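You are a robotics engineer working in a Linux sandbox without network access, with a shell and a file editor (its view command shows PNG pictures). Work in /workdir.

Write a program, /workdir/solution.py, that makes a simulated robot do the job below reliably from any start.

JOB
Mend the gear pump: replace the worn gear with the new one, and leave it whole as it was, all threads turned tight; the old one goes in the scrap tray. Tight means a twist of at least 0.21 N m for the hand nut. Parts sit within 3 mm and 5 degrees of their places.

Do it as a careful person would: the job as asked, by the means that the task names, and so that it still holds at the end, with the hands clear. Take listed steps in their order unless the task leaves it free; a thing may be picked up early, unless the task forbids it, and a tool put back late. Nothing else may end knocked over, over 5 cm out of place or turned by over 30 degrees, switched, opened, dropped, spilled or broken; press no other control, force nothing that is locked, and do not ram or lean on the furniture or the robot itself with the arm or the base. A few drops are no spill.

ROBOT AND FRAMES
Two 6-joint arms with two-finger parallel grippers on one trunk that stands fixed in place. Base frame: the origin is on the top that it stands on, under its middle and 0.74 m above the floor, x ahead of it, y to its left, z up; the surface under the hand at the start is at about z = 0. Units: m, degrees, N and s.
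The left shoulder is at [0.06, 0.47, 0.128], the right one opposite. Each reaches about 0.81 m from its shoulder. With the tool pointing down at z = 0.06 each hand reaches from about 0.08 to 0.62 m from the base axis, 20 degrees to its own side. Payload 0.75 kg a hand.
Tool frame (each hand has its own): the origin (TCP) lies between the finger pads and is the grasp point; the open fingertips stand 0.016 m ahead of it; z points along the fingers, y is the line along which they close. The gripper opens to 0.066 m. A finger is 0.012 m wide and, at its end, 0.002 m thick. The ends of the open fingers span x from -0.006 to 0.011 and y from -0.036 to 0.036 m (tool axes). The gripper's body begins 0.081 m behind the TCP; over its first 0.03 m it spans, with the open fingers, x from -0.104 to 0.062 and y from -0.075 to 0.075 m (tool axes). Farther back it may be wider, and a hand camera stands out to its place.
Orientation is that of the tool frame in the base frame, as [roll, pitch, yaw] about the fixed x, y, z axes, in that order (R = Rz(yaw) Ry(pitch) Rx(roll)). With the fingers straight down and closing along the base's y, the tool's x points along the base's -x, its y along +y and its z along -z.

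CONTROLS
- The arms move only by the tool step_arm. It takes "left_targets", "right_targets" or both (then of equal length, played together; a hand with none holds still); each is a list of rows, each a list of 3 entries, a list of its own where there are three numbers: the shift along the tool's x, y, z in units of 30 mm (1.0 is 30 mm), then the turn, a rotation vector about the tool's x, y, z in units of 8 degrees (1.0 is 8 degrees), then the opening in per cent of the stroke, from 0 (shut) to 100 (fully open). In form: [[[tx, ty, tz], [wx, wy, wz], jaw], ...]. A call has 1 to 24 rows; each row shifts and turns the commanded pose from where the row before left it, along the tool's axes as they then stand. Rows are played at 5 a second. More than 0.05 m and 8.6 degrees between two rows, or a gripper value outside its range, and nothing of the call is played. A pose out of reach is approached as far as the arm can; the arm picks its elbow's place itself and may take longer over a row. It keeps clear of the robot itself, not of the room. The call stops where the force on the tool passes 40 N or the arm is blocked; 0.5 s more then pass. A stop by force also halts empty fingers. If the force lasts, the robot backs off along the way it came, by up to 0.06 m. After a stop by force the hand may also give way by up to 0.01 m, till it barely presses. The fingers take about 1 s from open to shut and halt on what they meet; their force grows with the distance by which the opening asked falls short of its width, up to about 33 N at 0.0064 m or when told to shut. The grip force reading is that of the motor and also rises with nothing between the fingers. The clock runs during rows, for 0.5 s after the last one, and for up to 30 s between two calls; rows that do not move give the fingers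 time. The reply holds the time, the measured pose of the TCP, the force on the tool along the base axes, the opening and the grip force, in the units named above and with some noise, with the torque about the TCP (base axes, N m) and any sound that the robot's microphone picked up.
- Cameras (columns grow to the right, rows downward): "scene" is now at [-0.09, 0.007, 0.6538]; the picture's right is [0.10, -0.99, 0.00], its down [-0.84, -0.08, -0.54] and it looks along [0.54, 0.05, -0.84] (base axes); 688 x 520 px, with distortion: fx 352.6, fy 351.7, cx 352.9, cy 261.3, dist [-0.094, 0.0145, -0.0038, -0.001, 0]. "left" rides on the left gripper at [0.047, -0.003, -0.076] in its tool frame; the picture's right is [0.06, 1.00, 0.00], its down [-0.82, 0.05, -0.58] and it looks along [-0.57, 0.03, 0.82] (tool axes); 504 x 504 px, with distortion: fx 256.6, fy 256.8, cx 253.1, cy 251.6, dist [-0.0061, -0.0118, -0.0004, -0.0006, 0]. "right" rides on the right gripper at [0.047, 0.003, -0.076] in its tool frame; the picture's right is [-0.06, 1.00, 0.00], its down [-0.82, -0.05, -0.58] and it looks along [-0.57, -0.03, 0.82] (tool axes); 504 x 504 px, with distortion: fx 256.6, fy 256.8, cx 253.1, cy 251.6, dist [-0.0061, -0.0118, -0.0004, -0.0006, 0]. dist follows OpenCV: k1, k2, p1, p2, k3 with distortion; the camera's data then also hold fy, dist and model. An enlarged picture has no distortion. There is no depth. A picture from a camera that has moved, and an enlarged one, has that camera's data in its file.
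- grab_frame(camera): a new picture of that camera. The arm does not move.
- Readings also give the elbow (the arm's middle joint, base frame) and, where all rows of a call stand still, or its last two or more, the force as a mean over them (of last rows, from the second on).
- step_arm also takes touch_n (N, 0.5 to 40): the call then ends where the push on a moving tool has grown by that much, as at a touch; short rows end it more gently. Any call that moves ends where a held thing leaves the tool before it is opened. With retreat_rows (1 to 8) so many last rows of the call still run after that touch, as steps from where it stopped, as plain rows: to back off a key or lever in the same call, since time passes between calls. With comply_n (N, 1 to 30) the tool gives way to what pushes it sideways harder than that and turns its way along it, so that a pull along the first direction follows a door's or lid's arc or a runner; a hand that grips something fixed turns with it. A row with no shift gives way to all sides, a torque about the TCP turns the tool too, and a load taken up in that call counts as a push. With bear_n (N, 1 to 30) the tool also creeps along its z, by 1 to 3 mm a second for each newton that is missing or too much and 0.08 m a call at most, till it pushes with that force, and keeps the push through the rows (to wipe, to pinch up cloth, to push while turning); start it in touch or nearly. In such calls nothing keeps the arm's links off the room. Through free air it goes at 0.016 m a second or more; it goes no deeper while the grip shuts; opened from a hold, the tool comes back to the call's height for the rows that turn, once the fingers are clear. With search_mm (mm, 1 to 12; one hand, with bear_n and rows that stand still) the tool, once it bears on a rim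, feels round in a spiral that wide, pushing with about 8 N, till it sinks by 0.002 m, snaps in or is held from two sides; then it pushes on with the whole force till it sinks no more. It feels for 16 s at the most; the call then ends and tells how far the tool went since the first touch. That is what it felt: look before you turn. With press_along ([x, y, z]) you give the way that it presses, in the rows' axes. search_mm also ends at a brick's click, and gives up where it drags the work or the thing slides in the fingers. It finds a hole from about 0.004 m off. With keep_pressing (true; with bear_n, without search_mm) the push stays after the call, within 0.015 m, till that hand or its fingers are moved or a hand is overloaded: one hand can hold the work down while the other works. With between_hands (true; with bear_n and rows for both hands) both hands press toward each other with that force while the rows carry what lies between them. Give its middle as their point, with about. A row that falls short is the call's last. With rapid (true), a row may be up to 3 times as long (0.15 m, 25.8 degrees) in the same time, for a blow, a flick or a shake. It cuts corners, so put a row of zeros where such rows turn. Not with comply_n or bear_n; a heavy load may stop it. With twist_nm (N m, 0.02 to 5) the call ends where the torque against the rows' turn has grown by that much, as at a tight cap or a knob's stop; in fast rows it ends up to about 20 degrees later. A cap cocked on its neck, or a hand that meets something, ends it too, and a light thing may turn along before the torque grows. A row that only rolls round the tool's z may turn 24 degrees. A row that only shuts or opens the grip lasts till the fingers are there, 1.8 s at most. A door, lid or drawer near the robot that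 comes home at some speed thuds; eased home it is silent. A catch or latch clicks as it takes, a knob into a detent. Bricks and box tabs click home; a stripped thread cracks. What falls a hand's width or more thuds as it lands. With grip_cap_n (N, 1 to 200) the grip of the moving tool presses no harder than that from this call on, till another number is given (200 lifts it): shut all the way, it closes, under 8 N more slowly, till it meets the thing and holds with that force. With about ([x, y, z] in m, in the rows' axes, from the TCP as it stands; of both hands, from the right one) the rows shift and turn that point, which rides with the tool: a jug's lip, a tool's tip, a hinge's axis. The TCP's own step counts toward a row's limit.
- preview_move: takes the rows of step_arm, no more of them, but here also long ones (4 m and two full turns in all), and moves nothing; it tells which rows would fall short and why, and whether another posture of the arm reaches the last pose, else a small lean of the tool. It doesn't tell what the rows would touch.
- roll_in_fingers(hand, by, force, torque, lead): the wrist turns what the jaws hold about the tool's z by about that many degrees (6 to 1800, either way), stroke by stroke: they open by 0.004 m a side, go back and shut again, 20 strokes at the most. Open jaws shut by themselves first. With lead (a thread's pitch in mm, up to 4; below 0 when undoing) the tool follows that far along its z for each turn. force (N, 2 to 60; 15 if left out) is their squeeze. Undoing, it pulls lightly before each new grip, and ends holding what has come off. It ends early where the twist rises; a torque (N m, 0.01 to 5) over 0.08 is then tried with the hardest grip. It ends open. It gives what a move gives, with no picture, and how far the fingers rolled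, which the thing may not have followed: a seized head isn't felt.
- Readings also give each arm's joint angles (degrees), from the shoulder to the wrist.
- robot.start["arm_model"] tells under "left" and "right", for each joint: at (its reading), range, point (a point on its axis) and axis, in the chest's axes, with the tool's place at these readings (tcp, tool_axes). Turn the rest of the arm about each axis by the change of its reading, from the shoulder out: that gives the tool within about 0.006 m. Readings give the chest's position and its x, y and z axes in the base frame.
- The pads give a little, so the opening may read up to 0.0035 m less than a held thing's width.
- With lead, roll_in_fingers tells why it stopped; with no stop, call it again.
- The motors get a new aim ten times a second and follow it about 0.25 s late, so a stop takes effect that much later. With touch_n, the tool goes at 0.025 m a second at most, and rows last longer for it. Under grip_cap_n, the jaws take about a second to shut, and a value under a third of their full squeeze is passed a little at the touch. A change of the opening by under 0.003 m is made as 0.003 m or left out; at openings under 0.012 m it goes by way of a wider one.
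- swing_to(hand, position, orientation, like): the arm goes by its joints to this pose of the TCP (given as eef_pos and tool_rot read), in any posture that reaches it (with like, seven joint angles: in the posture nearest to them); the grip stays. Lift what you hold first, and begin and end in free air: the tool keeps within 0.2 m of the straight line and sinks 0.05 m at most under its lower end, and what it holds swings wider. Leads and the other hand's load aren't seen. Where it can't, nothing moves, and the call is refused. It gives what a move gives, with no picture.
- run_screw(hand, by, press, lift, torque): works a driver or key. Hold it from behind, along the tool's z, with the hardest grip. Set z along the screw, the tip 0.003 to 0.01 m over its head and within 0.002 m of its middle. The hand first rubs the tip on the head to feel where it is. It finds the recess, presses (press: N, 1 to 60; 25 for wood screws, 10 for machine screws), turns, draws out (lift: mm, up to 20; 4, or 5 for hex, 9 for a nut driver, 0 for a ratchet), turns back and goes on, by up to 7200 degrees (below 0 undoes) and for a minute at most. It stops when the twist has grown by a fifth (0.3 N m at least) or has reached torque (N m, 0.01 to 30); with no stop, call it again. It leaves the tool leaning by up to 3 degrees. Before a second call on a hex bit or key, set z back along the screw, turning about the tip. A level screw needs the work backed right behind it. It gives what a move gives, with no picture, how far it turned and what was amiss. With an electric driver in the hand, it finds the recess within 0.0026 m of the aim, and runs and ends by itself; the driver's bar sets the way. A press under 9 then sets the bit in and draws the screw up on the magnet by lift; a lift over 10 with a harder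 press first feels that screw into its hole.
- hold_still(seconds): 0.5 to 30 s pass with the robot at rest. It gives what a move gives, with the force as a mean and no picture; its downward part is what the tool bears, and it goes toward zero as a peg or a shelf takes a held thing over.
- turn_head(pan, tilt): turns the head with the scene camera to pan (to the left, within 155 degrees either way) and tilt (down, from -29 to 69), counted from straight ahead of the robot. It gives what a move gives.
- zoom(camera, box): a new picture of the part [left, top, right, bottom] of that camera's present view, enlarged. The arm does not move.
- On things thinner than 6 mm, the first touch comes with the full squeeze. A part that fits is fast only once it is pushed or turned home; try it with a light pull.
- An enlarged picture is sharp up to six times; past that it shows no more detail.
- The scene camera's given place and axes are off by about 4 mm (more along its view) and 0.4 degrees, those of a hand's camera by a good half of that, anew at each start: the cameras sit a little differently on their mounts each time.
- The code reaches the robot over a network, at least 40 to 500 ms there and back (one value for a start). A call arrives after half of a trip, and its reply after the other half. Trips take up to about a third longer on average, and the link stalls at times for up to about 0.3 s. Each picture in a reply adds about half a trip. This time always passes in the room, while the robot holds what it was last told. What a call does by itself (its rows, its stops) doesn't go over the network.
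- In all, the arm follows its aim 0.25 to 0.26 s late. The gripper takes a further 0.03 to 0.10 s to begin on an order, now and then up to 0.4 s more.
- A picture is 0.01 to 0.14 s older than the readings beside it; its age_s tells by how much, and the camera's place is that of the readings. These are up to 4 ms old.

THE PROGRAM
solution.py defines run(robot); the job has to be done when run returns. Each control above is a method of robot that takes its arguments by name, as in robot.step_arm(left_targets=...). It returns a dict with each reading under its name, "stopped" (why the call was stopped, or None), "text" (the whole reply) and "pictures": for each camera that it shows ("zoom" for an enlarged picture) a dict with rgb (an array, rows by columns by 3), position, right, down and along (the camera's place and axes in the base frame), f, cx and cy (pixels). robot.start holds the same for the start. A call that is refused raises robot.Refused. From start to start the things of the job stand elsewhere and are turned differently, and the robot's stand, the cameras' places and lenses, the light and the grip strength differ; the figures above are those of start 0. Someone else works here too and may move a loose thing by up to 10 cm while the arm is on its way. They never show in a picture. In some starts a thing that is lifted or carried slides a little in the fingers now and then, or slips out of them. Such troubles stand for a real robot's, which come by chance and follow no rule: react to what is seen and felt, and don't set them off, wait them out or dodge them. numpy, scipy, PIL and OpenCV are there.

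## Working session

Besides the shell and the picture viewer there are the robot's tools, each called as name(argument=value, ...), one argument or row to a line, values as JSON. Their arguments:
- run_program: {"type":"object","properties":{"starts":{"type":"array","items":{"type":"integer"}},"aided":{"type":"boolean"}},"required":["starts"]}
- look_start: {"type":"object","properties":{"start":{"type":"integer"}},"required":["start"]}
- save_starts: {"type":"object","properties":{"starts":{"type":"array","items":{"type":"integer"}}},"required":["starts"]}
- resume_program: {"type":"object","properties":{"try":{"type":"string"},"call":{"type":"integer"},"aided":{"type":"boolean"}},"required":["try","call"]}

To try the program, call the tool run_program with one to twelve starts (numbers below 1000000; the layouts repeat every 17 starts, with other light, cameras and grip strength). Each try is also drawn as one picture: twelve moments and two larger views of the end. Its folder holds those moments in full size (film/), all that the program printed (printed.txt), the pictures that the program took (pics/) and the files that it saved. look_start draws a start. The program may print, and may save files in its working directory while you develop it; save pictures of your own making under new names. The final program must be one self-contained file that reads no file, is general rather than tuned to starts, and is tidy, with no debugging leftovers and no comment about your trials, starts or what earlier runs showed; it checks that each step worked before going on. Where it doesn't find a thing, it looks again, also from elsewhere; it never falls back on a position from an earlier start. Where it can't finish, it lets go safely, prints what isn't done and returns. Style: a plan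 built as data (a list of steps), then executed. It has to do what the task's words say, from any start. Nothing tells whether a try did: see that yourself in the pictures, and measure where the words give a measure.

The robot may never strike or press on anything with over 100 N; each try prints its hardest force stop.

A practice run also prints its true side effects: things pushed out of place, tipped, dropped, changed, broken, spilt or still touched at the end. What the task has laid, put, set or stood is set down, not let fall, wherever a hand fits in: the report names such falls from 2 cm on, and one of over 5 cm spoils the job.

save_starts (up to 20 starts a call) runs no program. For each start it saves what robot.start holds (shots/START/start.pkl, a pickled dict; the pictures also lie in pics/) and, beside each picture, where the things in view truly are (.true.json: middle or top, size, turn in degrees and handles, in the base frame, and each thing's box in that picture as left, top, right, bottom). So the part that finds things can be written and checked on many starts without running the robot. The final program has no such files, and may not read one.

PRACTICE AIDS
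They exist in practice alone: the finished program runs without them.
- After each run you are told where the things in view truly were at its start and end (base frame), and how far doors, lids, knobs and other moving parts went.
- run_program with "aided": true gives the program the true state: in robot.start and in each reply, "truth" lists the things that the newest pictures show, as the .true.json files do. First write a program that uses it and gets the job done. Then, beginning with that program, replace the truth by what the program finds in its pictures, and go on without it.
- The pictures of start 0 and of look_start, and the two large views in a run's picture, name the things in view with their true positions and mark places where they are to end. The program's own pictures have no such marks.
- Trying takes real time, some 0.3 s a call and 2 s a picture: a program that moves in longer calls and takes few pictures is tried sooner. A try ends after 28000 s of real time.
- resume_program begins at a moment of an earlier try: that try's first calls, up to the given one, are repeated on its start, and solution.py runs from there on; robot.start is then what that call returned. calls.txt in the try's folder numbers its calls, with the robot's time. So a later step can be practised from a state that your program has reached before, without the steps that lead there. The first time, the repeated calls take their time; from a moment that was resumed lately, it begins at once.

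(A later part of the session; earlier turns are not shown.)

View /workdir/work/a.png

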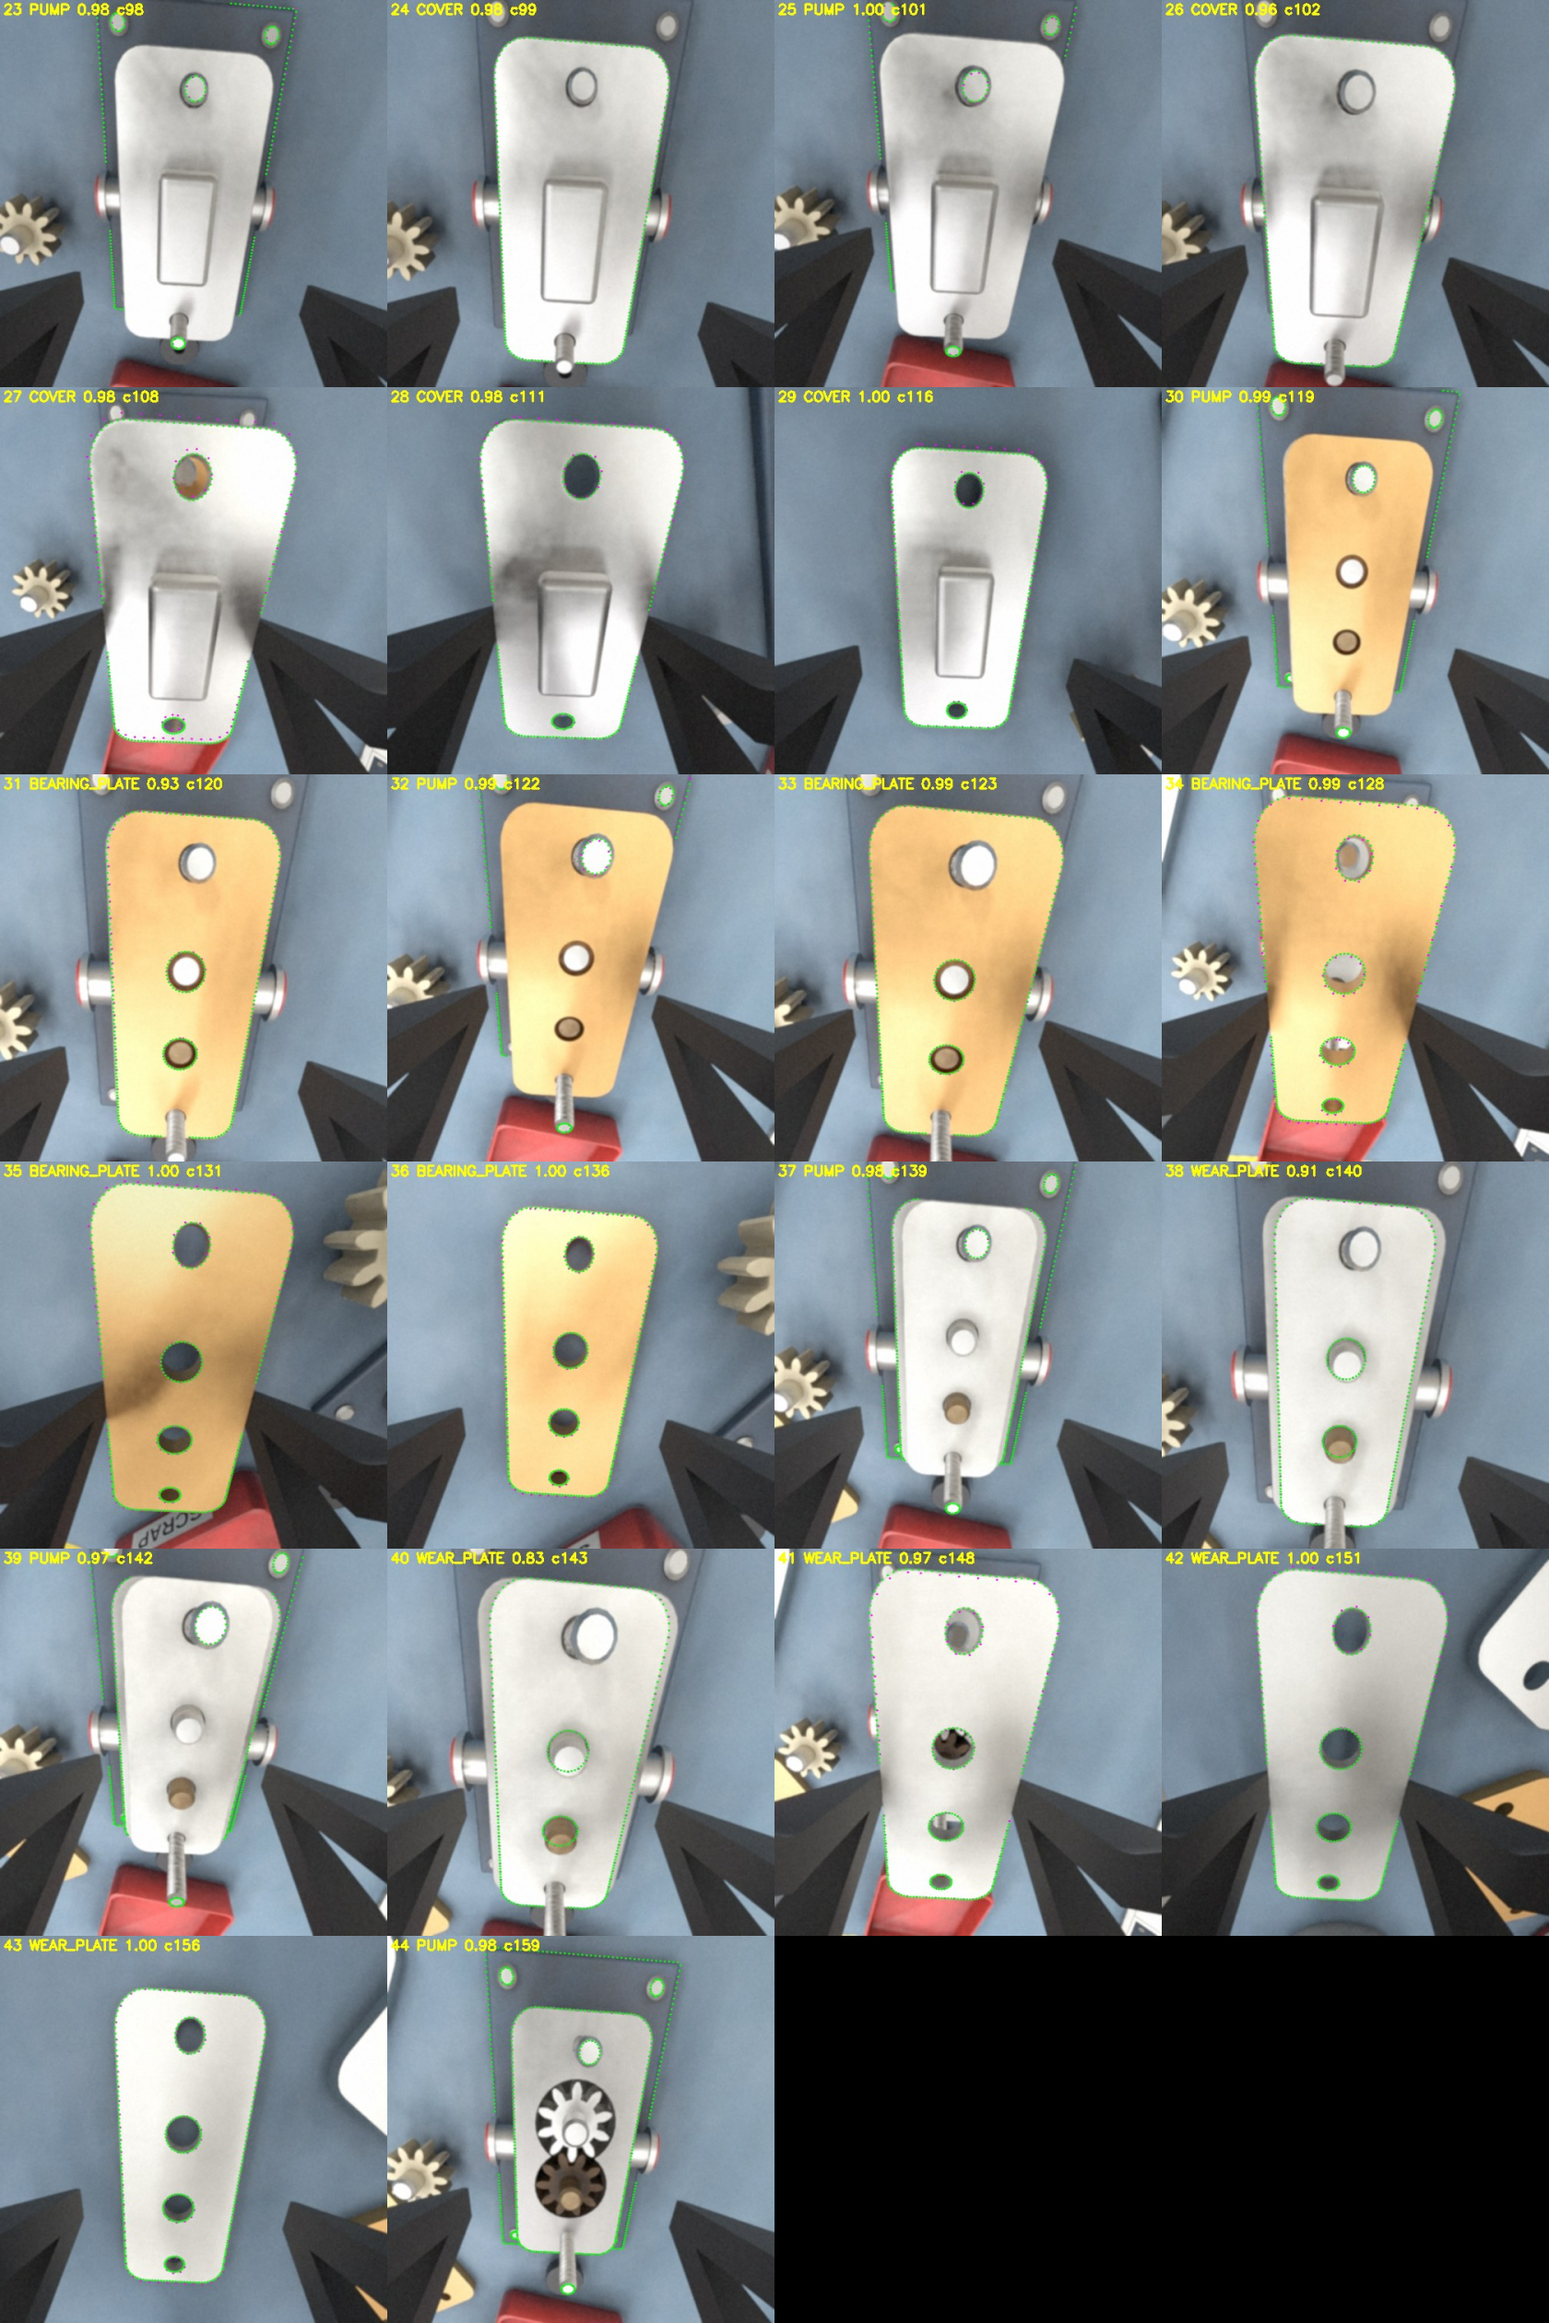

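```bash
cd /workdir && wc -l src/*.py && ls work runs 2>/dev/null | head -100; ls
```

```text
   75 src/10_geom.py
  149 src/20_solids.py
   61 src/25_parts.py
  219 src/30_view.py
  213 src/40_arm.py
   74 src/50_eye.py
   75 src/55_things.py
  276 src/60_bench.py
  247 src/70_fitter.py
   53 src/90_plan.py
 1442 total
runs:
002_start0
003_start0
004_start3
005_start1
005_start5
006_start5
007_start3
008_start3
009_start3
010_start3
011_start3
012_start3
013_start0
013_start1
013_start2
013_start4
013_start5
013_start6
013_start7
013_start8
014_start0
014_start1
014_start3
014_start8
015_start0
015_start12
015_start3
015_start5
016_start1
016_start12
016_start3
016_start7

work:
a.png
ba.py
dev.py
dev_head.py
dims.py
fits.py
he.pkl
j1.py
j2.py
leaf.png
lib.py
log.sh
m0.png
m1.png
m2.png
mont.py
parts.png
show.py
src_old
sub.py
t1.py
t10.py
t11.py
t12.py
t2.py
t20.py
t21.py
t3.py
t4.py
t5.py
t6.py
t7.py
t8.py
t9.py
x1.py
x2.py
x3.py
x4.py
x5.py
__pycache__
mk
pics
runs
shots
solution.py
src
start0
work
```

```bash
cd /workdir && cat src/10_geom.py src/20_solids.py src/25_parts.py
```

```text
from dataclasses import dataclass
from itertools import combinations

import cv2
import numpy as np
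from scipy import linalg, ndimage
from scipy.spatial.transform import Rotation

MM = 1e-3
DEG = np.pi / 180


# ----------------------------------------------------------------------------
# Poses: 4 x 4 matrices. A twist is a shift followed by a rotation vector.
# ----------------------------------------------------------------------------

def make_pose(position=(0, 0, 0), axes=np.eye(3)):
    pose = np.eye(4)
    pose[:3, :3], pose[:3, 3] = axes, position
    return pose


def shift(x=0.0, y=0.0, z=0.0):
    return make_pose((x, y, z))


def from_twist(twist):
    return make_pose(twist[:3], Rotation.from_rotvec(twist[3:]).as_matrix())


def to_twist(pose):
    return np.r_[pose[:3, 3], Rotation.from_matrix(pose[:3, :3]).as_rotvec()]


def turn(x=0.0, y=0.0, z=0.0):
    return from_twist([0, 0, 0, x, y, z])


def inv(pose):
    return make_pose(-pose[:3, :3].T @ pose[:3, 3], pose[:3, :3].T)


def apply(pose, points):
    return np.asarray(points) @ pose[:3, :3].T + pose[:3, 3]


def level(position, yaw=0.0):
    """The pose of a thing that stands upright."""
    return shift(*position) @ turn(z=yaw)


def downward(position, yaw=0.0):
    """A tool pose with the fingers down and the camera's side toward yaw."""
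    return level(position, yaw) @ turn(x=np.pi)


def yaw_of(pose):
    return np.arctan2(pose[1, 0], pose[0, 0])


def tilt_of(pose):
    return np.arccos(np.clip(pose[2, 2], -1, 1))


def wrap(angle, period=2 * np.pi):
    return (angle + period / 2) % period - period / 2


def norm(vector):
    return np.linalg.norm(vector, axis=-1)


def spread(xy, z, tilt, yaw):
    """The covariance of a twist, from standard deviations in millimetres and degrees."""
    return np.diag([xy * MM, xy * MM, z * MM, tilt * DEG, tilt * DEG, yaw * DEG]) ** 2


# ----------------------------------------------------------------------------
# Solids: they give the edges to look for and tell what they hide.
# ----------------------------------------------------------------------------

def resample(corners, spacing, closed=True):
    """Evenly spaced points along a polyline, with their tangents."""
    corners = np.asarray(corners, float)
    if closed:
        corners = np.vstack([corners, corners[:1]])
    run = np.r_[0, np.cumsum(norm(np.diff(corners, axis=0)))]
    count = max(int(run[-1] / spacing), 20 if closed else 3)
    at = (np.arange(count) + 0.5) * run[-1] / count

    def along(s):
        return np.column_stack([np.interp(s, run, column) for column in corners.T])

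    tangents = along(at + 0.2 * MM) - along(at - 0.2 * MM)
    return along(at), tangents / norm(tangents)[:, None]


def lifted(flat, z):
    return np.column_stack([flat, np.full(len(flat), z)])


class Prism:
    """An upright solid on a rounded rectangle; sizes are given in mm.

    shows names its useful edges: (t)op, (b)ottom and the (s)ides of a cylinder.
    """

    def __init__(self, length, width, corner, z, at=(0, 0), holes=(), shows='t', spacing=2.0):
        self.core = (np.array([length, width]) / 2 - corner) * MM
        self.corner = corner * MM
        self.bottom, self.top = z[0] * MM, z[1] * MM
        self.at = np.array(at) * MM
        self.holes = [(np.array([x * MM, 0]), bore * MM / 2) for x, bore in holes]
        self.shows = shows
        self.rim = resample(self.outline() + self.at, spacing * MM)
        angles = np.linspace(0, 2 * np.pi, 48, endpoint=False)
        ring = np.column_stack([np.cos(angles), -np.sin(angles)])
        self.hole_rims = [resample(at + radius * ring, 1.2 * MM) for at, radius in self.holes]

    def outline(self):
        arcs = []
        for quarter, signs in enumerate([(1, 1), (-1, 1), (-1, -1), (1, -1)]):
            angles = (quarter + np.linspace(0, 1, 13)) * np.pi / 2
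            arcs.append(self.core * signs + self.corner * np.column_stack([np.cos(angles), np.sin(angles)]))
        return np.vstack(arcs)

    def gap(self, flat):
        """How far points lie outside the outline."""
        over = np.abs(flat - self.at) - self.core
        return norm(np.maximum(over, 0)) + np.minimum(over.max(-1), 0) - self.corner

    def edges(self, eye):
        """Points and tangents of the edges that face the eye."""
        near, far = (self.top, self.bottom) if eye[2] > self.bottom else (self.bottom, self.top)
        flat, tangents = self.rim
        found = []
        if 't' in self.shows:
            found += [(lifted(p, near), lifted(t, 0)) for p, t in [self.rim] + self.hole_rims]
        if 'b' in self.shows:
            facing = ((eye[:2] - flat) * tangents[:, ::-1] * [1, -1]).sum(1) / norm(eye - lifted(flat, far))
            wide = facing * abs(near - far) > 1.5 * MM
            found.append((lifted(flat[wide], far), lifted(tangents[wide], 0)))
        away = eye[:2] - self.at
        if 's' in self.shows and norm(away) > 2 * self.corner:
            for sign in (1, -1):
                angle = np.arctan2(away[1], away[0]) + sign * np.arccos(self.corner / norm(away))
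                x, y = self.at + self.corner * np.array([np.cos(angle), np.sin(angle)])
                ends = [(x, y, self.bottom), (x, y, self.top)][::sign]
                found.append(resample(ends, 2 * MM, closed=False))
        return found

    def hides(self, points, eye, margin):
        """Which points have this solid between them and the eye."""
        rise = eye[2] - points[:, 2]
        rise = np.where(np.abs(rise) < 1e-6, 1e-6, rise)
        ends = np.sort((np.array([[self.bottom], [self.top]]) - points[:, 2]) / rise, axis=0)
        first, last = np.maximum(ends[0], 0), np.minimum(ends[1], 1)
        crossing = np.flatnonzero(last - first > 1e-4)
        parts = np.linspace(first[crossing], last[crossing], 9)[..., None]
        flat = points[crossing, :2] * (1 - parts) + eye[:2] * parts
        gap = self.gap(flat)
        for at, radius in self.holes:
            gap = np.maximum(gap, radius - norm(flat - at))
        hidden = np.zeros(len(points), bool)
        hidden[crossing] = (gap < margin).any(0)
        return hidden


class Cog(Prism):
    """A toothed wheel; flank lists the radius and half width along a tooth."""

    def __init__(self, teeth, flank, z):
        self.teeth, self.flank = teeth, np.array(flank) * MM
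        super().__init__(2 * flank[-1][0], 2 * flank[-1][0], flank[-1][0], z, spacing=1.0)

    def outline(self):
        tooth = lifted(np.vstack([self.flank * [1, -1], self.flank[::-1]]), 0)
        return np.vstack([apply(turn(z=2 * np.pi * n / self.teeth), tooth)[:, :2] for n in range(self.teeth)])


class Walls(Prism):
    """A prism that is hollow but for its thin sides."""

    def gap(self, flat):
        return np.abs(super().gap(flat) + 2 * MM) - 2 * MM


def cylinder(diameter, z, at=(0, 0), **more):
    return Prism(diameter, diameter, diameter / 2, z, at, **more)


def visible_edges(shape, pose, others=()):
    """Edge points, tangents and solid numbers of a shape.

    pose and the poses of the others, (shape, pose) pairs, are in the camera's frame.
    """
    eye = inv(pose)[:3, 3]
    found = [(p, t, np.full(len(p), n)) for n, solid in enumerate(shape) for p, t in solid.edges(eye)]
    points, tangents, owner = (np.concatenate(column) for column in zip(*found))
    hidden = np.zeros(len(points), bool)
    for n, solid in enumerate(shape):
        own = owner == n
        hidden[own] |= solid.hides(points[own], eye, -0.15 * MM)
        hidden[~own] |= solid.hides(points[~own], eye, 0.4 * MM)
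    for other, other_pose in others:
        into = inv(other_pose) @ pose
        for solid in other:
            hidden |= solid.hides(apply(into, points), apply(into, eye), 1.2 * MM)
    return points[~hidden], tangents[~hidden], owner[~hidden]


def corners_of(shape, pose):
    return apply(pose, np.vstack([lifted(s.rim[0], z) for s in shape for z in (s.bottom, s.top)]))


def clearance(points, things):
    """The least distance of each set of points from these (shape, pose) pairs."""
    least = np.full(points.shape[:-2], np.inf)
    for shape, pose in things:
        local = apply(inv(pose), points)
        for solid in shape:
            beyond = np.maximum(local[..., 2] - solid.top, solid.bottom - local[..., 2])
            least = np.minimum(least, np.maximum(solid.gap(local[..., :2]), beyond).min(-1))
    return least


# ----------------------------------------------------------------------------
# The shapes of the things, each upright on its own origin with x along its length
# ----------------------------------------------------------------------------

STROKE = 66 * MM
TIP = 15.6 * MM  # the fingertips, ahead of the TCP

STUDS = (46, -46)
POCKETS = (15.4, -15.4)
STUD_TOP = 94.3 * MM
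PUMP = ([Prism(159.6, 89.8, 1, (0, 7.4)),
         Prism(115.8, 57.5, 10.2, (7.4, 47.9), spacing=1.5),
         Prism(25, 92, 1, (16, 40), shows='')]
        + [cylinder(6, (10.3, 11.35), (x, y)) for x in (70, -70) for y in (35, -35)]
        + [cylinder(8, (48, 91), (x, 0), shows='') for x in STUDS]
        + [cylinder(6, (93.5, 94.3), (x, 0)) for x in STUDS])
PLATE_HOLES = [(x, 9.55) for x in STUDS] + [(x, 13.3) for x in POCKETS]
WEAR_PLATE = [Prism(113.85, 47.85, 10, (0, 8), holes=PLATE_HOLES, spacing=1.5)]
BEARING_PLATE = [Prism(113.9, 50.95, 10, (0, 10), holes=PLATE_HOLES, spacing=1.5)]
COVER = [Prism(113.4, 53.5, 9.9, (0, 9), holes=[(x, 10) for x in STUDS], spacing=1.5),
         Prism(42, 22, 3, (9, 21), shows='')]
NUT = [cylinder(28.6, (0, 17.2), holes=[(0, 8.4)], spacing=1.2)]
GEAR = [Cog(10, [(10.75, 1.85), (13.6, 2.16), (15.8, 1.81), (17.7, 0.67)], (8, 32.4)),
        cylinder(12, (32.4, 48.4), shows=''), cylinder(9, (48.5, 50))]
TRAY = [Walls(129, 109.6, 9.5, (0, 35), spacing=3)]
ROBOT_POST = [cylinder(110, (0, 700))]
ARM_FOOT = [cylinder(220, (0, 15)), cylinder(150, (15, 150))]


class Fingers:
    """The outline of the fingers as the hand's camera sees it, in the tool's frame."""

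    INNER_ROOT, TIP_BACK, TIP_FRONT = (-17.44, 4.56, -30), (-1.06, 0, 15.37), (8.94, 0, 15.33)
    TIP_OUTER, OUTER_ROOT = (8.94, 1.69, 15.33), (13.93, 12.94, -10)
    SHADOW = [(-28.3, 7.6, -60), TIP_BACK, TIP_FRONT, TIP_OUTER, (15.9, 17.4, -20),
              (15.9, 90, -20), (-28.3, 90, -60)]

    def __init__(self, opening):
        self.half = opening / 2 - 0.07 * MM

    def place(self, corners, side):
        return (np.array(corners) * MM + [0, self.half, 0]) * [1, side, 1]

    def edges(self, eye):
        lines = [(self.INNER_ROOT, self.TIP_BACK), (self.TIP_BACK, self.TIP_FRONT),
                 (self.TIP_OUTER, self.OUTER_ROOT)]
        return [resample(self.place(line, side), MM, closed=False) for line in lines for side in (1, -1)]

    def hides(self, points, eye, margin):
        return np.zeros(len(points), bool)


def hand_points(opening):
    """Points on the outside of the fingers and the gripper's body, in the tool's frame."""
    fingers = [(x, side * y, TIP - rise) for rise in np.arange(0, 91, 10) * MM for side in (1, -1)
               for x in (-1 * MM - 0.36 * rise, 4 * MM, 9 * MM + 0.2 * rise)
               for y in (opening / 2, opening / 2 + 2 * MM + 0.45 * rise)]
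    body = [(x, y, -0.081) for x in np.linspace(-0.104, 0.062, 9) for y in np.linspace(-0.075, 0.075, 7)]
    return np.array(fingers + body)
```

```bash
cd /workdir && cat src/30_view.py src/40_arm.py
```

```text
# ----------------------------------------------------------------------------
# Pictures, and fitting shapes to their edges
# ----------------------------------------------------------------------------

class View:
    """A picture with its lens. pose is the camera's place in the base frame."""

    def __init__(self, picture, mat=np.zeros(3)):
        self.mat = mat
        self.rgb = cv2.GaussianBlur(np.asarray(picture['rgb'], np.float32), (0, 0), 0.7)
        self.focal = np.array([picture['f'], picture.get('fy', picture['f'])])
        self.centre = np.array([picture['cx'], picture['cy']])
        self.dist = np.asarray(picture.get('dist', np.zeros(5)), float)
        self.size = np.array(self.rgb.shape[1::-1])
        axes = np.column_stack([picture['right'], picture['down'], picture['along']])
        self.pose = make_pose(picture['position'], Rotation.from_matrix(axes).as_matrix())
        self.blocked = np.zeros(self.rgb.shape[:2], np.uint8)

    def project(self, points):
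        """Pixels of points given in the camera's frame."""
        depth = np.maximum(points[..., 2], 1e-3)
        x, y = np.clip(points[..., 0] / depth, -1.4, 1.4), np.clip(points[..., 1] / depth, -1.4, 1.4)
        k1, k2, p1, p2, k3 = self.dist
        r2 = x * x + y * y
        gain = 1 + r2 * (k1 + r2 * (k2 + r2 * k3))
        bent = np.stack([x * gain + 2 * p1 * x * y + p2 * (r2 + 2 * x * x),
                         y * gain + 2 * p2 * x * y + p1 * (r2 + 2 * y * y)], -1)
        return bent * self.focal + self.centre

    def pixels_of(self, points):
        """Pixels of points given in the base frame."""
        return self.project(apply(inv(self.pose), points))

    def shows(self, pixels, border=4):
        inside = ((pixels >= border) & (pixels <= self.size - 1 - border)).all(-1)
        index = np.clip(np.rint(pixels), 0, self.size - 1).astype(int)
        return inside & (self.blocked[index[..., 1], index[..., 0]] == 0)

    def colours(self, pixels):
        return cv2.remap(self.rgb, pixels.astype(np.float32), None, cv2.INTER_LINEAR,
                         borderMode=cv2.BORDER_REPLICATE)

    def tints_at(self, points):
        """Warmth, greenness and brightness beyond the mat's for a table of points; NaN where unseen."""
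        pixels = self.pixels_of(points)
        red, green, blue = np.moveaxis(np.log(self.colours(pixels) + 4), -1, 0)
        tints = np.stack([red - blue, green - (red + blue) / 2, (red + green + blue) / 3], -1)
        return np.where(self.shows(pixels)[..., None], tints - self.mat, np.nan)

    def steps_across(self, pixels, normals, reach):
        """Offsets and strengths of the colour steps along each normal."""
        offsets = np.arange(-reach - 1, reach + 1.01, 0.5)
        strips = self.colours(pixels[:, None] + offsets[:, None] * normals[:, None])
        slope = ndimage.gaussian_filter1d(norm(strips[:, 2:] - strips[:, :-2]), 0.8, axis=1)
        left, middle, right = slope[:, :-2], slope[:, 1:-1], slope[:, 2:]
        beside = ndimage.maximum_filter1d(middle, 13, axis=1)
        peak = (middle > left) & (middle >= right) & (middle > 3.5) & (middle > 0.25 * beside)
        refined = 0.25 * (left - right) / np.minimum(left - 2 * middle + right, -1e-6)
        return offsets[2:-2] + np.where(peak, refined, 0), np.where(peak, middle, 0)


@dataclass
class Fit:
    pose: np.ndarray         # of the shape, in the camera's frame
    support: float           # share of its visible edges that were found
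    count: int               # number of edge points found
    information: np.ndarray  # inverse covariance of a twist in the shape's frame


def edge_pixels(view, pose, points, tangents):
    """Where edge points appear, and the edges' normals there."""
    pixels = view.project(apply(pose, points))
    ahead = view.project(apply(pose, points + tangents * 0.1 * MM)) - pixels
    return pixels, ahead[:, ::-1] * [-1, 1] / np.maximum(norm(ahead), 1e-9)[:, None]


def fit_edges(view, shape, guess, doubt, others=(), reaches=(8, 5, 3, 2, 1.5), start=None, glare=0.001):
    """Moves a shape from its guessed pose in the camera's frame onto the picture's edges.

    doubt is the guess's covariance; glare is by how many pixels all edges may seem to swell.
    reaches are in pixels, or in steps of 0.3 mm where the picture is finer than the shapes are true.
    """
    pose, swell = guess if start is None else start, 0.0
    prior = linalg.block_diag(np.linalg.inv(doubt), glare ** -2)
    nudges = [from_twist(row) for row in np.eye(6) * 1e-5]
    coarseness = max(1, view.focal[0] / norm(pose[:3, 3]) * 0.3 * MM)
    for reach in np.multiply(reaches, coarseness):
        points, tangents, _ = visible_edges(shape, pose, others)
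        shown = view.shows(view.project(apply(pose, points)))
        if shown.sum() < 12:
            return Fit(guess, 0.0, 0, np.zeros((6, 6)))
        points = points[shown]
        pixels, normals = edge_pixels(view, pose, points, tangents[shown])
        offsets, strength = view.steps_across(pixels, normals, int(reach) + 3)
        merit = strength / (strength + 12)

        def travel(to):
            return ((view.project(apply(to, points)) - pixels) * normals).sum(1)

        slopes = np.column_stack([travel(pose @ nudge) * 1e5 for nudge in nudges] + [np.ones(len(points))])
        each = np.arange(len(points))
        for width in (reach * 0.8, reach * 0.6, reach * 0.45):
            misses = offsets - travel(pose)[:, None] - swell
            liking = merit * np.exp(-0.5 * (misses / width) ** 2)
            best = liking.argmax(1)
            miss, weight = misses[each, best], liking[each, best] / width ** 2
            information = slopes.T @ (slopes * weight[:, None])
            pull = slopes.T @ (weight * miss) - prior @ np.r_[to_twist(inv(guess) @ pose), swell]
            step = np.linalg.solve(information + prior, pull)
            pose, swell = pose @ from_twist(step[:6]), swell + step[6]
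    found = (np.abs(miss) < 0.6 * reach) & (weight > 0)
    return Fit(pose, found.mean(), int(found.sum()), information[:6, :6])


def best_alignment(view, shape, guesses, reach, others=()):
    """The guess that meets the most edges when slid at its height by up to reach pixels, and where to."""
    soft = cv2.GaussianBlur(view.rgb, (0, 0), 1.0)
    across, down = cv2.Sobel(soft, -1, 1, 0) / 8, cv2.Sobel(soft, -1, 0, 1) / 8
    maps = []
    for angle in np.arange(8) * np.pi / 8:
        c, s = np.float32(np.cos(angle)), np.float32(np.sin(angle))
        step = np.maximum(norm(across * c + down * s) - 1.5 * norm(down * c - across * s), 0)
        step = np.where(view.blocked, 0, step / (step + 8))
        maps.append(np.pad(cv2.GaussianBlur(cv2.dilate(step, np.ones((3, 3))), (0, 0), 1.0), reach))
    ranked = []
    for guess in guesses:
        points, tangents, _ = visible_edges(shape, guess, others)
        pixels, normals = edge_pixels(view, guess, points, tangents)
        inside = ((pixels >= 0) & (pixels <= view.size - 1)).all(1)
        ways = np.rint(np.arctan2(normals[:, 1], normals[:, 0]) * 8 / np.pi).astype(int) % 8
        score = np.zeros((2 * reach + 1, 2 * reach + 1), np.float32)
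        for (u, v), way in zip(np.rint(pixels[inside]).astype(int), ways[inside]):
            score += maps[way][v:v + 2 * reach + 1, u:u + 2 * reach + 1]
        slide = np.array(cv2.minMaxLoc(score)[3]) - reach
        middle = apply(guess, points).mean(0) if len(points) else guess[:3, 3]
        ray, up = middle + np.r_[slide / view.focal * middle[2], 0], view.pose[2, :3]
        slid = shift(*ray * (middle @ up) / (ray @ up) - middle) @ guess
        ranked.append((score.max() / (inside.sum() + 10), guess, slid))
    return max(ranked, key=lambda entry: entry[0])[1:]


def find_shape(view, shape, guesses, slack, doubt, others=(), **options):
    """Fits a shape that is within slack, sideways, of one of these poses of the base frame."""
    guesses = [inv(view.pose) @ guess for guess in guesses]
    reach = int(np.clip(slack * view.focal[0] / guesses[0][2, 3], 4, 110))
    guess, start = best_alignment(view, shape, guesses, reach, others)
    if reach > 20:
        up = start[:3, :3].T @ view.pose[2, :3]
        start = best_alignment(view, shape, [start @ turn(*up * k * DEG) for k in (0, -2, 2)], 12, others)[1]
    return fit_edges(view, shape, guess, doubt, others, start=start, **options)


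# ----------------------------------------------------------------------------
# Colours, each told by how it differs from the mat in the same camera
# ----------------------------------------------------------------------------

@dataclass
class Colour:
    warmth: float
    green: float
    darkest: float
    brightest: float
    play: float

    def likeness(self, tints):
        warmth, green, brightness = np.moveaxis(tints, -1, 0)
        shade = brightness - np.clip(brightness, self.darkest, self.brightest)
        off = ((warmth - self.warmth) ** 2 + 3 * (green - self.green) ** 2) / self.play ** 2 + (shade / 0.15) ** 2
        return np.nan_to_num(np.exp(-0.5 * off))


MAT = Colour(0, 0, -0.5, 0.5, 0.1)
BLACK = Colour(0.28, -0.02, -2.0, -0.35, 0.11)
STEEL = Colour(0.33, -0.01, -0.1, 1.2, 0.11)
WHITE = Colour(0.31, 0, 0.15, 1.2, 0.11)
BRONZE = Colour(0.93, 0.09, -0.2, 0.7, 0.2)
BRASS = Colour(0.56, 0.04, -0.3, 0.8, 0.11)
BROWN = Colour(0.65, -0.02, -1.4, -0.4, 0.14)
PAPER = Colour(0.33, 0, 0.45, 2, 0.15)
RED = Colour(1.12, -0.41, -0.6, 0.3, 0.3)

CELL = 3 * MM
AREA = np.stack(np.meshgrid(np.arange(-0.09, 0.6, CELL), np.arange(-0.12, 0.63, CELL), indexing='ij'), -1)


def tints_over(view, height):
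    """The colours of the left arm's area, as if all that is seen lay at this height."""
    return view.tints_at(np.dstack([AREA, np.full(AREA.shape[:2], height)]))


def covered(points):
    """The cells of the area that lie between these points."""
    cells = np.rint((points[:, :2] - AREA[0, 0]) / CELL).astype(np.int32)[:, ::-1]
    return cv2.fillConvexPoly(np.zeros(AREA.shape[:2], np.uint8), cv2.convexHull(cells.copy()), 1) > 0


def value_at(table, points):
    """Looks points up in a table over the area."""
    cells = (points[..., :2] - AREA[0, 0]) / CELL
    return ndimage.map_coordinates(table, np.moveaxis(cells, -1, 0), order=0, mode='nearest')


def mat_tint(view):
    """The colour of the mat, which is the largest and bluest thing in view."""
    tints = tints_over(view, 0).reshape(-1, 3)
    tints = tints[np.isfinite(tints[:, 0])]
    return np.median(tints[np.abs(tints[:, 0] - np.percentile(tints[:, 0], 20)) < 0.1], axis=0)


def patches(view, colour, size, height):
    """The places and strengths of patches with this colour and size, the clearest first."""
    likeness = colour.likeness(tints_over(view, height))
    middle, around = (ndimage.gaussian_filter(likeness, size / CELL * part) for part in (0.3, 0.7))
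    score = middle - around
    peaks = (score == ndimage.maximum_filter(score, int(size / CELL))) & (score > 0.06)
    order = np.argsort(-score[peaks])
    return list(zip(AREA[peaks][order], score[peaks][order]))


# ----------------------------------------------------------------------------
# The arm: its readings are corrected by what its camera sees, and its commands
# lead each joint by that joint's friction.
# ----------------------------------------------------------------------------

JOINTS = [0, 1, 3, 4, 5, 6]
JOINT_STIFFNESS = 200  # N m per radian
WRIST_END = 165 * DEG


class Trouble(Exception):
    """A step did not come out as it should."""


class Arm:
    def __init__(self, robot):
        self.robot = robot
        model = robot.start['arm_model']['left']
        chest = make_pose(robot.start['chest position'], np.transpose(robot.start['chest axes']))
        self.pivots = apply(chest, model['point'])[JOINTS]
        axes = np.array(model['axis'])[JOINTS] @ chest[:3, :3].T
        self.axes = axes / norm(axes)[:, None]
        self.model_angles = np.array(model['at'])[JOINTS] * DEG
        self.ranges = np.array(model['range'])[JOINTS] * DEG
        tool_axes = Rotation.from_matrix(np.transpose(model['tool_axes'])).as_matrix()
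        self.model_pose = chest @ make_pose(model['tcp'], tool_axes)
        self.sightings = []
        self.usual_leads = np.array([[-0.25, -1.2, -0.35, -0.25, -0.45, -0.3],
                                     [0.25, 0.45, 0.3, 0.3, 0.15, 0.25]]) * DEG
        self.leads = self.usual_leads.copy()
        self.load = 0.0
        self.rows = []
        self.note(robot.start)
        self.command = self.reading
        self.jaw = min(self.opening, STROKE)

    def note(self, reply):
        self.reply = reply
        axes = Rotation.from_euler('xyz', reply['left_tool_rot'], degrees=True).as_matrix()
        self.reading = make_pose(reply['left_eef_pos'], axes)
        self.angles = np.array(reply['left_joint angles'])[JOINTS] * DEG
        self.opening = reply['left_opening']
        self.force = np.array(reply['left_contact_force'])

    def chain(self, angles):
        """The tool's pose at these joint angles, and the twist that each joint gives it."""
        moved, lines = np.eye(4), []
        for pivot, axis, angle in zip(self.pivots, self.axes, angles - self.model_angles):
            lines.append((apply(moved, pivot), moved[:3, :3] @ axis))
            moved = moved @ shift(*pivot) @ turn(*axis * angle) @ shift(*-pivot)
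        pose = moved @ self.model_pose
        pivots, axes = map(np.array, zip(*lines))
        pivots, axes = apply(inv(pose), pivots), axes @ pose[:3, :3]
        return pose, np.hstack([np.cross(pivots, axes), axes]).T

    def angles_for(self, reading):
        """The joint angles, near the present ones, at which the tool would read like this."""
        angles = self.angles
        goal = self.chain(angles)[0] @ inv(self.reading) @ reading
        for _ in range(25):
            pose, jacobian = self.chain(angles)
            step = np.linalg.lstsq(jacobian, to_twist(inv(pose) @ goal), rcond=1e-4)[0]
            angles = angles + step / max(1, np.abs(step).max() / 0.35)
            if np.abs(step).max() < 1e-5:
                break
        return wrap(angles)

    def error_at(self, angles):
        """The twist from the read to the true tool pose in this posture, with its covariance."""
        jacobian = self.chain(angles)[1]
        information, pull = np.eye(6) / (3 * DEG) ** 2, np.zeros(6)
        apart = [norm((angles - posture) * [0.6, 1, 1, 1, 1, 0.3]) + 0.05 * abs(load - self.load)
                 for posture, load, _, _ in self.sightings]
        for rank, index in enumerate(np.argsort(apart)[:8]):
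            offsets, certainty = self.sightings[index][2:]
            drift = (0.03 * DEG + 0.01 * apart[index]) ** 2 * (1 + rank)
            weight = np.linalg.solve(np.eye(6) + certainty * drift, certainty)
            information, pull = information + weight, pull + weight @ offsets
        covariance = np.linalg.inv(information)
        return jacobian @ covariance @ pull, jacobian @ covariance @ jacobian.T

    def learn(self, reading, true_pose, information):
        """Keeps a sighting of the tool's true pose as offsets of the joints."""
        angles = self.angles_for(reading)
        jacobian = self.chain(angles)[1]
        offsets = np.linalg.solve(jacobian, to_twist(inv(reading) @ true_pose))
        self.sightings.append((angles, self.load, offsets, jacobian.T @ information @ jacobian))

    @property
    def pose(self):
        """Where the tool truly is."""
        return self.reading @ from_twist(self.error_at(self.angles)[0])

    def reading_for(self, pose):
        reading = pose
        for _ in range(2):
            reading = pose @ inv(from_twist(self.error_at(self.angles_for(reading))[0]))
        return reading

    def reaches(self, pose):
        angles = self.angles_for(pose)
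        margin = np.minimum(angles - self.ranges[:, 0], self.ranges[:, 1] - angles).min()
        return (margin > 6 * DEG and norm(self.chain(angles)[0][:3, 3] - pose[:3, 3]) < 5 * MM
                and norm(pose[:2, 3] - self.pivots[0, :2]) > 0.14)

    def led(self, reading, angles, urge=0):
        """The command for this reading, as each joint is urged on (1), back (-1) or not at all."""
        pose, jacobian = self.chain(angles)
        rest = self.leads.mean(0)
        lead = rest + np.abs(urge) * (np.where(urge > 0, self.leads[1], self.leads[0]) - rest)
        lead[:3] += pose[2, :3] @ jacobian[:3, :3] * self.load / JOINT_STIFFNESS
        return reading @ from_twist(jacobian @ lead)

    def queue(self, pose, pace=25 * MM, roll=0.0, turn_pace=8 * DEG):
        """Adds rows that go straight to this command, rolling by about that angle."""
        start = self.command
        way, change = pose[:3, 3] - start[:3, 3], inv(start) @ pose
        roll += wrap(np.arctan2(change[1, 0] - change[0, 1], change[0, 0] + change[1, 1]) - roll)
        lean = to_twist(change @ turn(z=-roll))[3:]
        count = np.ceil(max(norm(way) / pace, np.hypot(norm(lean), roll) / turn_pace, 1))
        for part in np.arange(1, count + 1) / count:
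            pose = shift(*way * part) @ start @ turn(*lean * part) @ turn(z=roll * part)
            step = to_twist(inv(self.command) @ pose).round(9)
            self.rows.append([(step[:3] / 0.03).tolist(), (step[3:] / (8 * DEG)).tolist(),
                              float(np.clip(100 * self.jaw / STROKE, 0, 100))])
            self.command = pose

    def queue_rest(self):
        """Adds a row after which the arm pushes no way."""
        self.queue(self.led(self.reading, self.angles))

    def queue_jaw(self, width):
        self.jaw = width
        self.queue(self.command)
        self.queue(self.command)

    def queue_roll(self, angle, pace=None):
        self.queue(self.command @ turn(z=angle), roll=angle, turn_pace=pace or 23.8 * DEG)

    def play(self, **options):
        """Plays the queued rows. Tells whether all were played; only an asked-for stop may end them."""
        rows, self.rows = self.rows, []
        for first in range(0, len(rows), 24):
            self.note(self.robot.step_arm(left_targets=rows[first:first + 24], **options))
            if self.reply['stopped']:
                self.command = self.reading
                if not options:
                    raise Trouble(self.reply['stopped'])
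                return False
        return True

    def aim(self, pose):
        """The reading and joint angles for a true pose, and the roll that leads there."""
        goal = self.reading_for(pose)
        angles = self.angles_for(goal)
        if (angles < self.ranges[:, 0]).any() or (angles > self.ranges[:, 1]).any():
            raise Trouble('a pose is out of reach')
        return goal, angles, (angles - self.angles) @ [1, 0, 0, 0, 0, -1]

    def left_over(self, goal):
        twist = to_twist(inv(self.reading) @ goal)
        if norm(twist[:3]) > 20 * MM or norm(twist[3:]) > 6 * DEG:
            raise Trouble('the arm fell short of a pose')
        return twist

    def push(self, pose, pace=25 * MM, **options):
        """One straight move to a true pose; it may end in touch with something."""
        goal, angles, roll = self.aim(pose)
        urge = np.clip((angles - self.angles) / (0.15 * DEG), -1, 1)
        if norm(goal[:3, 3] - self.reading[:3, 3]) > pace:
            self.queue(self.led(self.reading, self.angles, urge))
        self.queue(self.led(goal, angles, urge), pace, roll)
        return self.play(**options)

    def move(self, pose, pace=25 * MM):
        """One straight move through free air. What is left over refines the leads."""
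        goal, angles, _ = self.aim(pose)
        urge = np.clip((angles - self.angles) / (0.15 * DEG), -1, 1)
        self.push(pose, pace)
        left_over = np.linalg.solve(self.chain(self.angles)[1], self.left_over(goal))
        self.leads += 0.4 * np.clip(left_over, -0.3 * DEG, 0.3 * DEG) * np.array([1 - urge, 1 + urge]) / 2
        self.leads = np.clip(self.leads, self.usual_leads - 0.8 * DEG, self.usual_leads + 0.8 * DEG)

    def travel(self, pose, height):
        """Up to this height, across and down to within a few mm of a true pose."""
        goal, angles, roll = self.aim(pose)
        rise, drop = (max(height - end[2, 3], 0) for end in (self.pose, pose))
        self.queue(shift(z=rise) @ self.led(self.reading, self.angles))
        self.queue(self.command)
        if abs(roll) > 40 * DEG:
            ahead = np.clip(roll, self.angles[5] - WRIST_END, self.angles[5] + WRIST_END)
            self.queue_roll(ahead)
            roll -= ahead
        end = self.led(goal, angles)
        self.queue(shift(z=drop) @ end, 30 * MM, roll)
        self.queue(self.command)
        self.queue(end)
        self.play()
        self.left_over(goal)

    def miss(self, pose, ahead):
        """How far a point ahead of the TCP is from where this pose has it: sideways, up, tilted, turned."""
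        off = to_twist(inv(pose @ shift(z=ahead)) @ self.pose @ shift(z=ahead))
        return np.array([norm(off[:2]), abs(off[2]), norm(off[3:5]), abs(off[5])])

    def settle(self, pose, within, tries=5, ahead=TIP):
        """Corrects until the tool is within so many mm and degrees of the pose."""
        for _ in range(tries):
            if (self.miss(pose, ahead) < np.multiply(within, [MM, MM, DEG, DEG])).all():
                return
            self.move(pose, 12 * MM)
```

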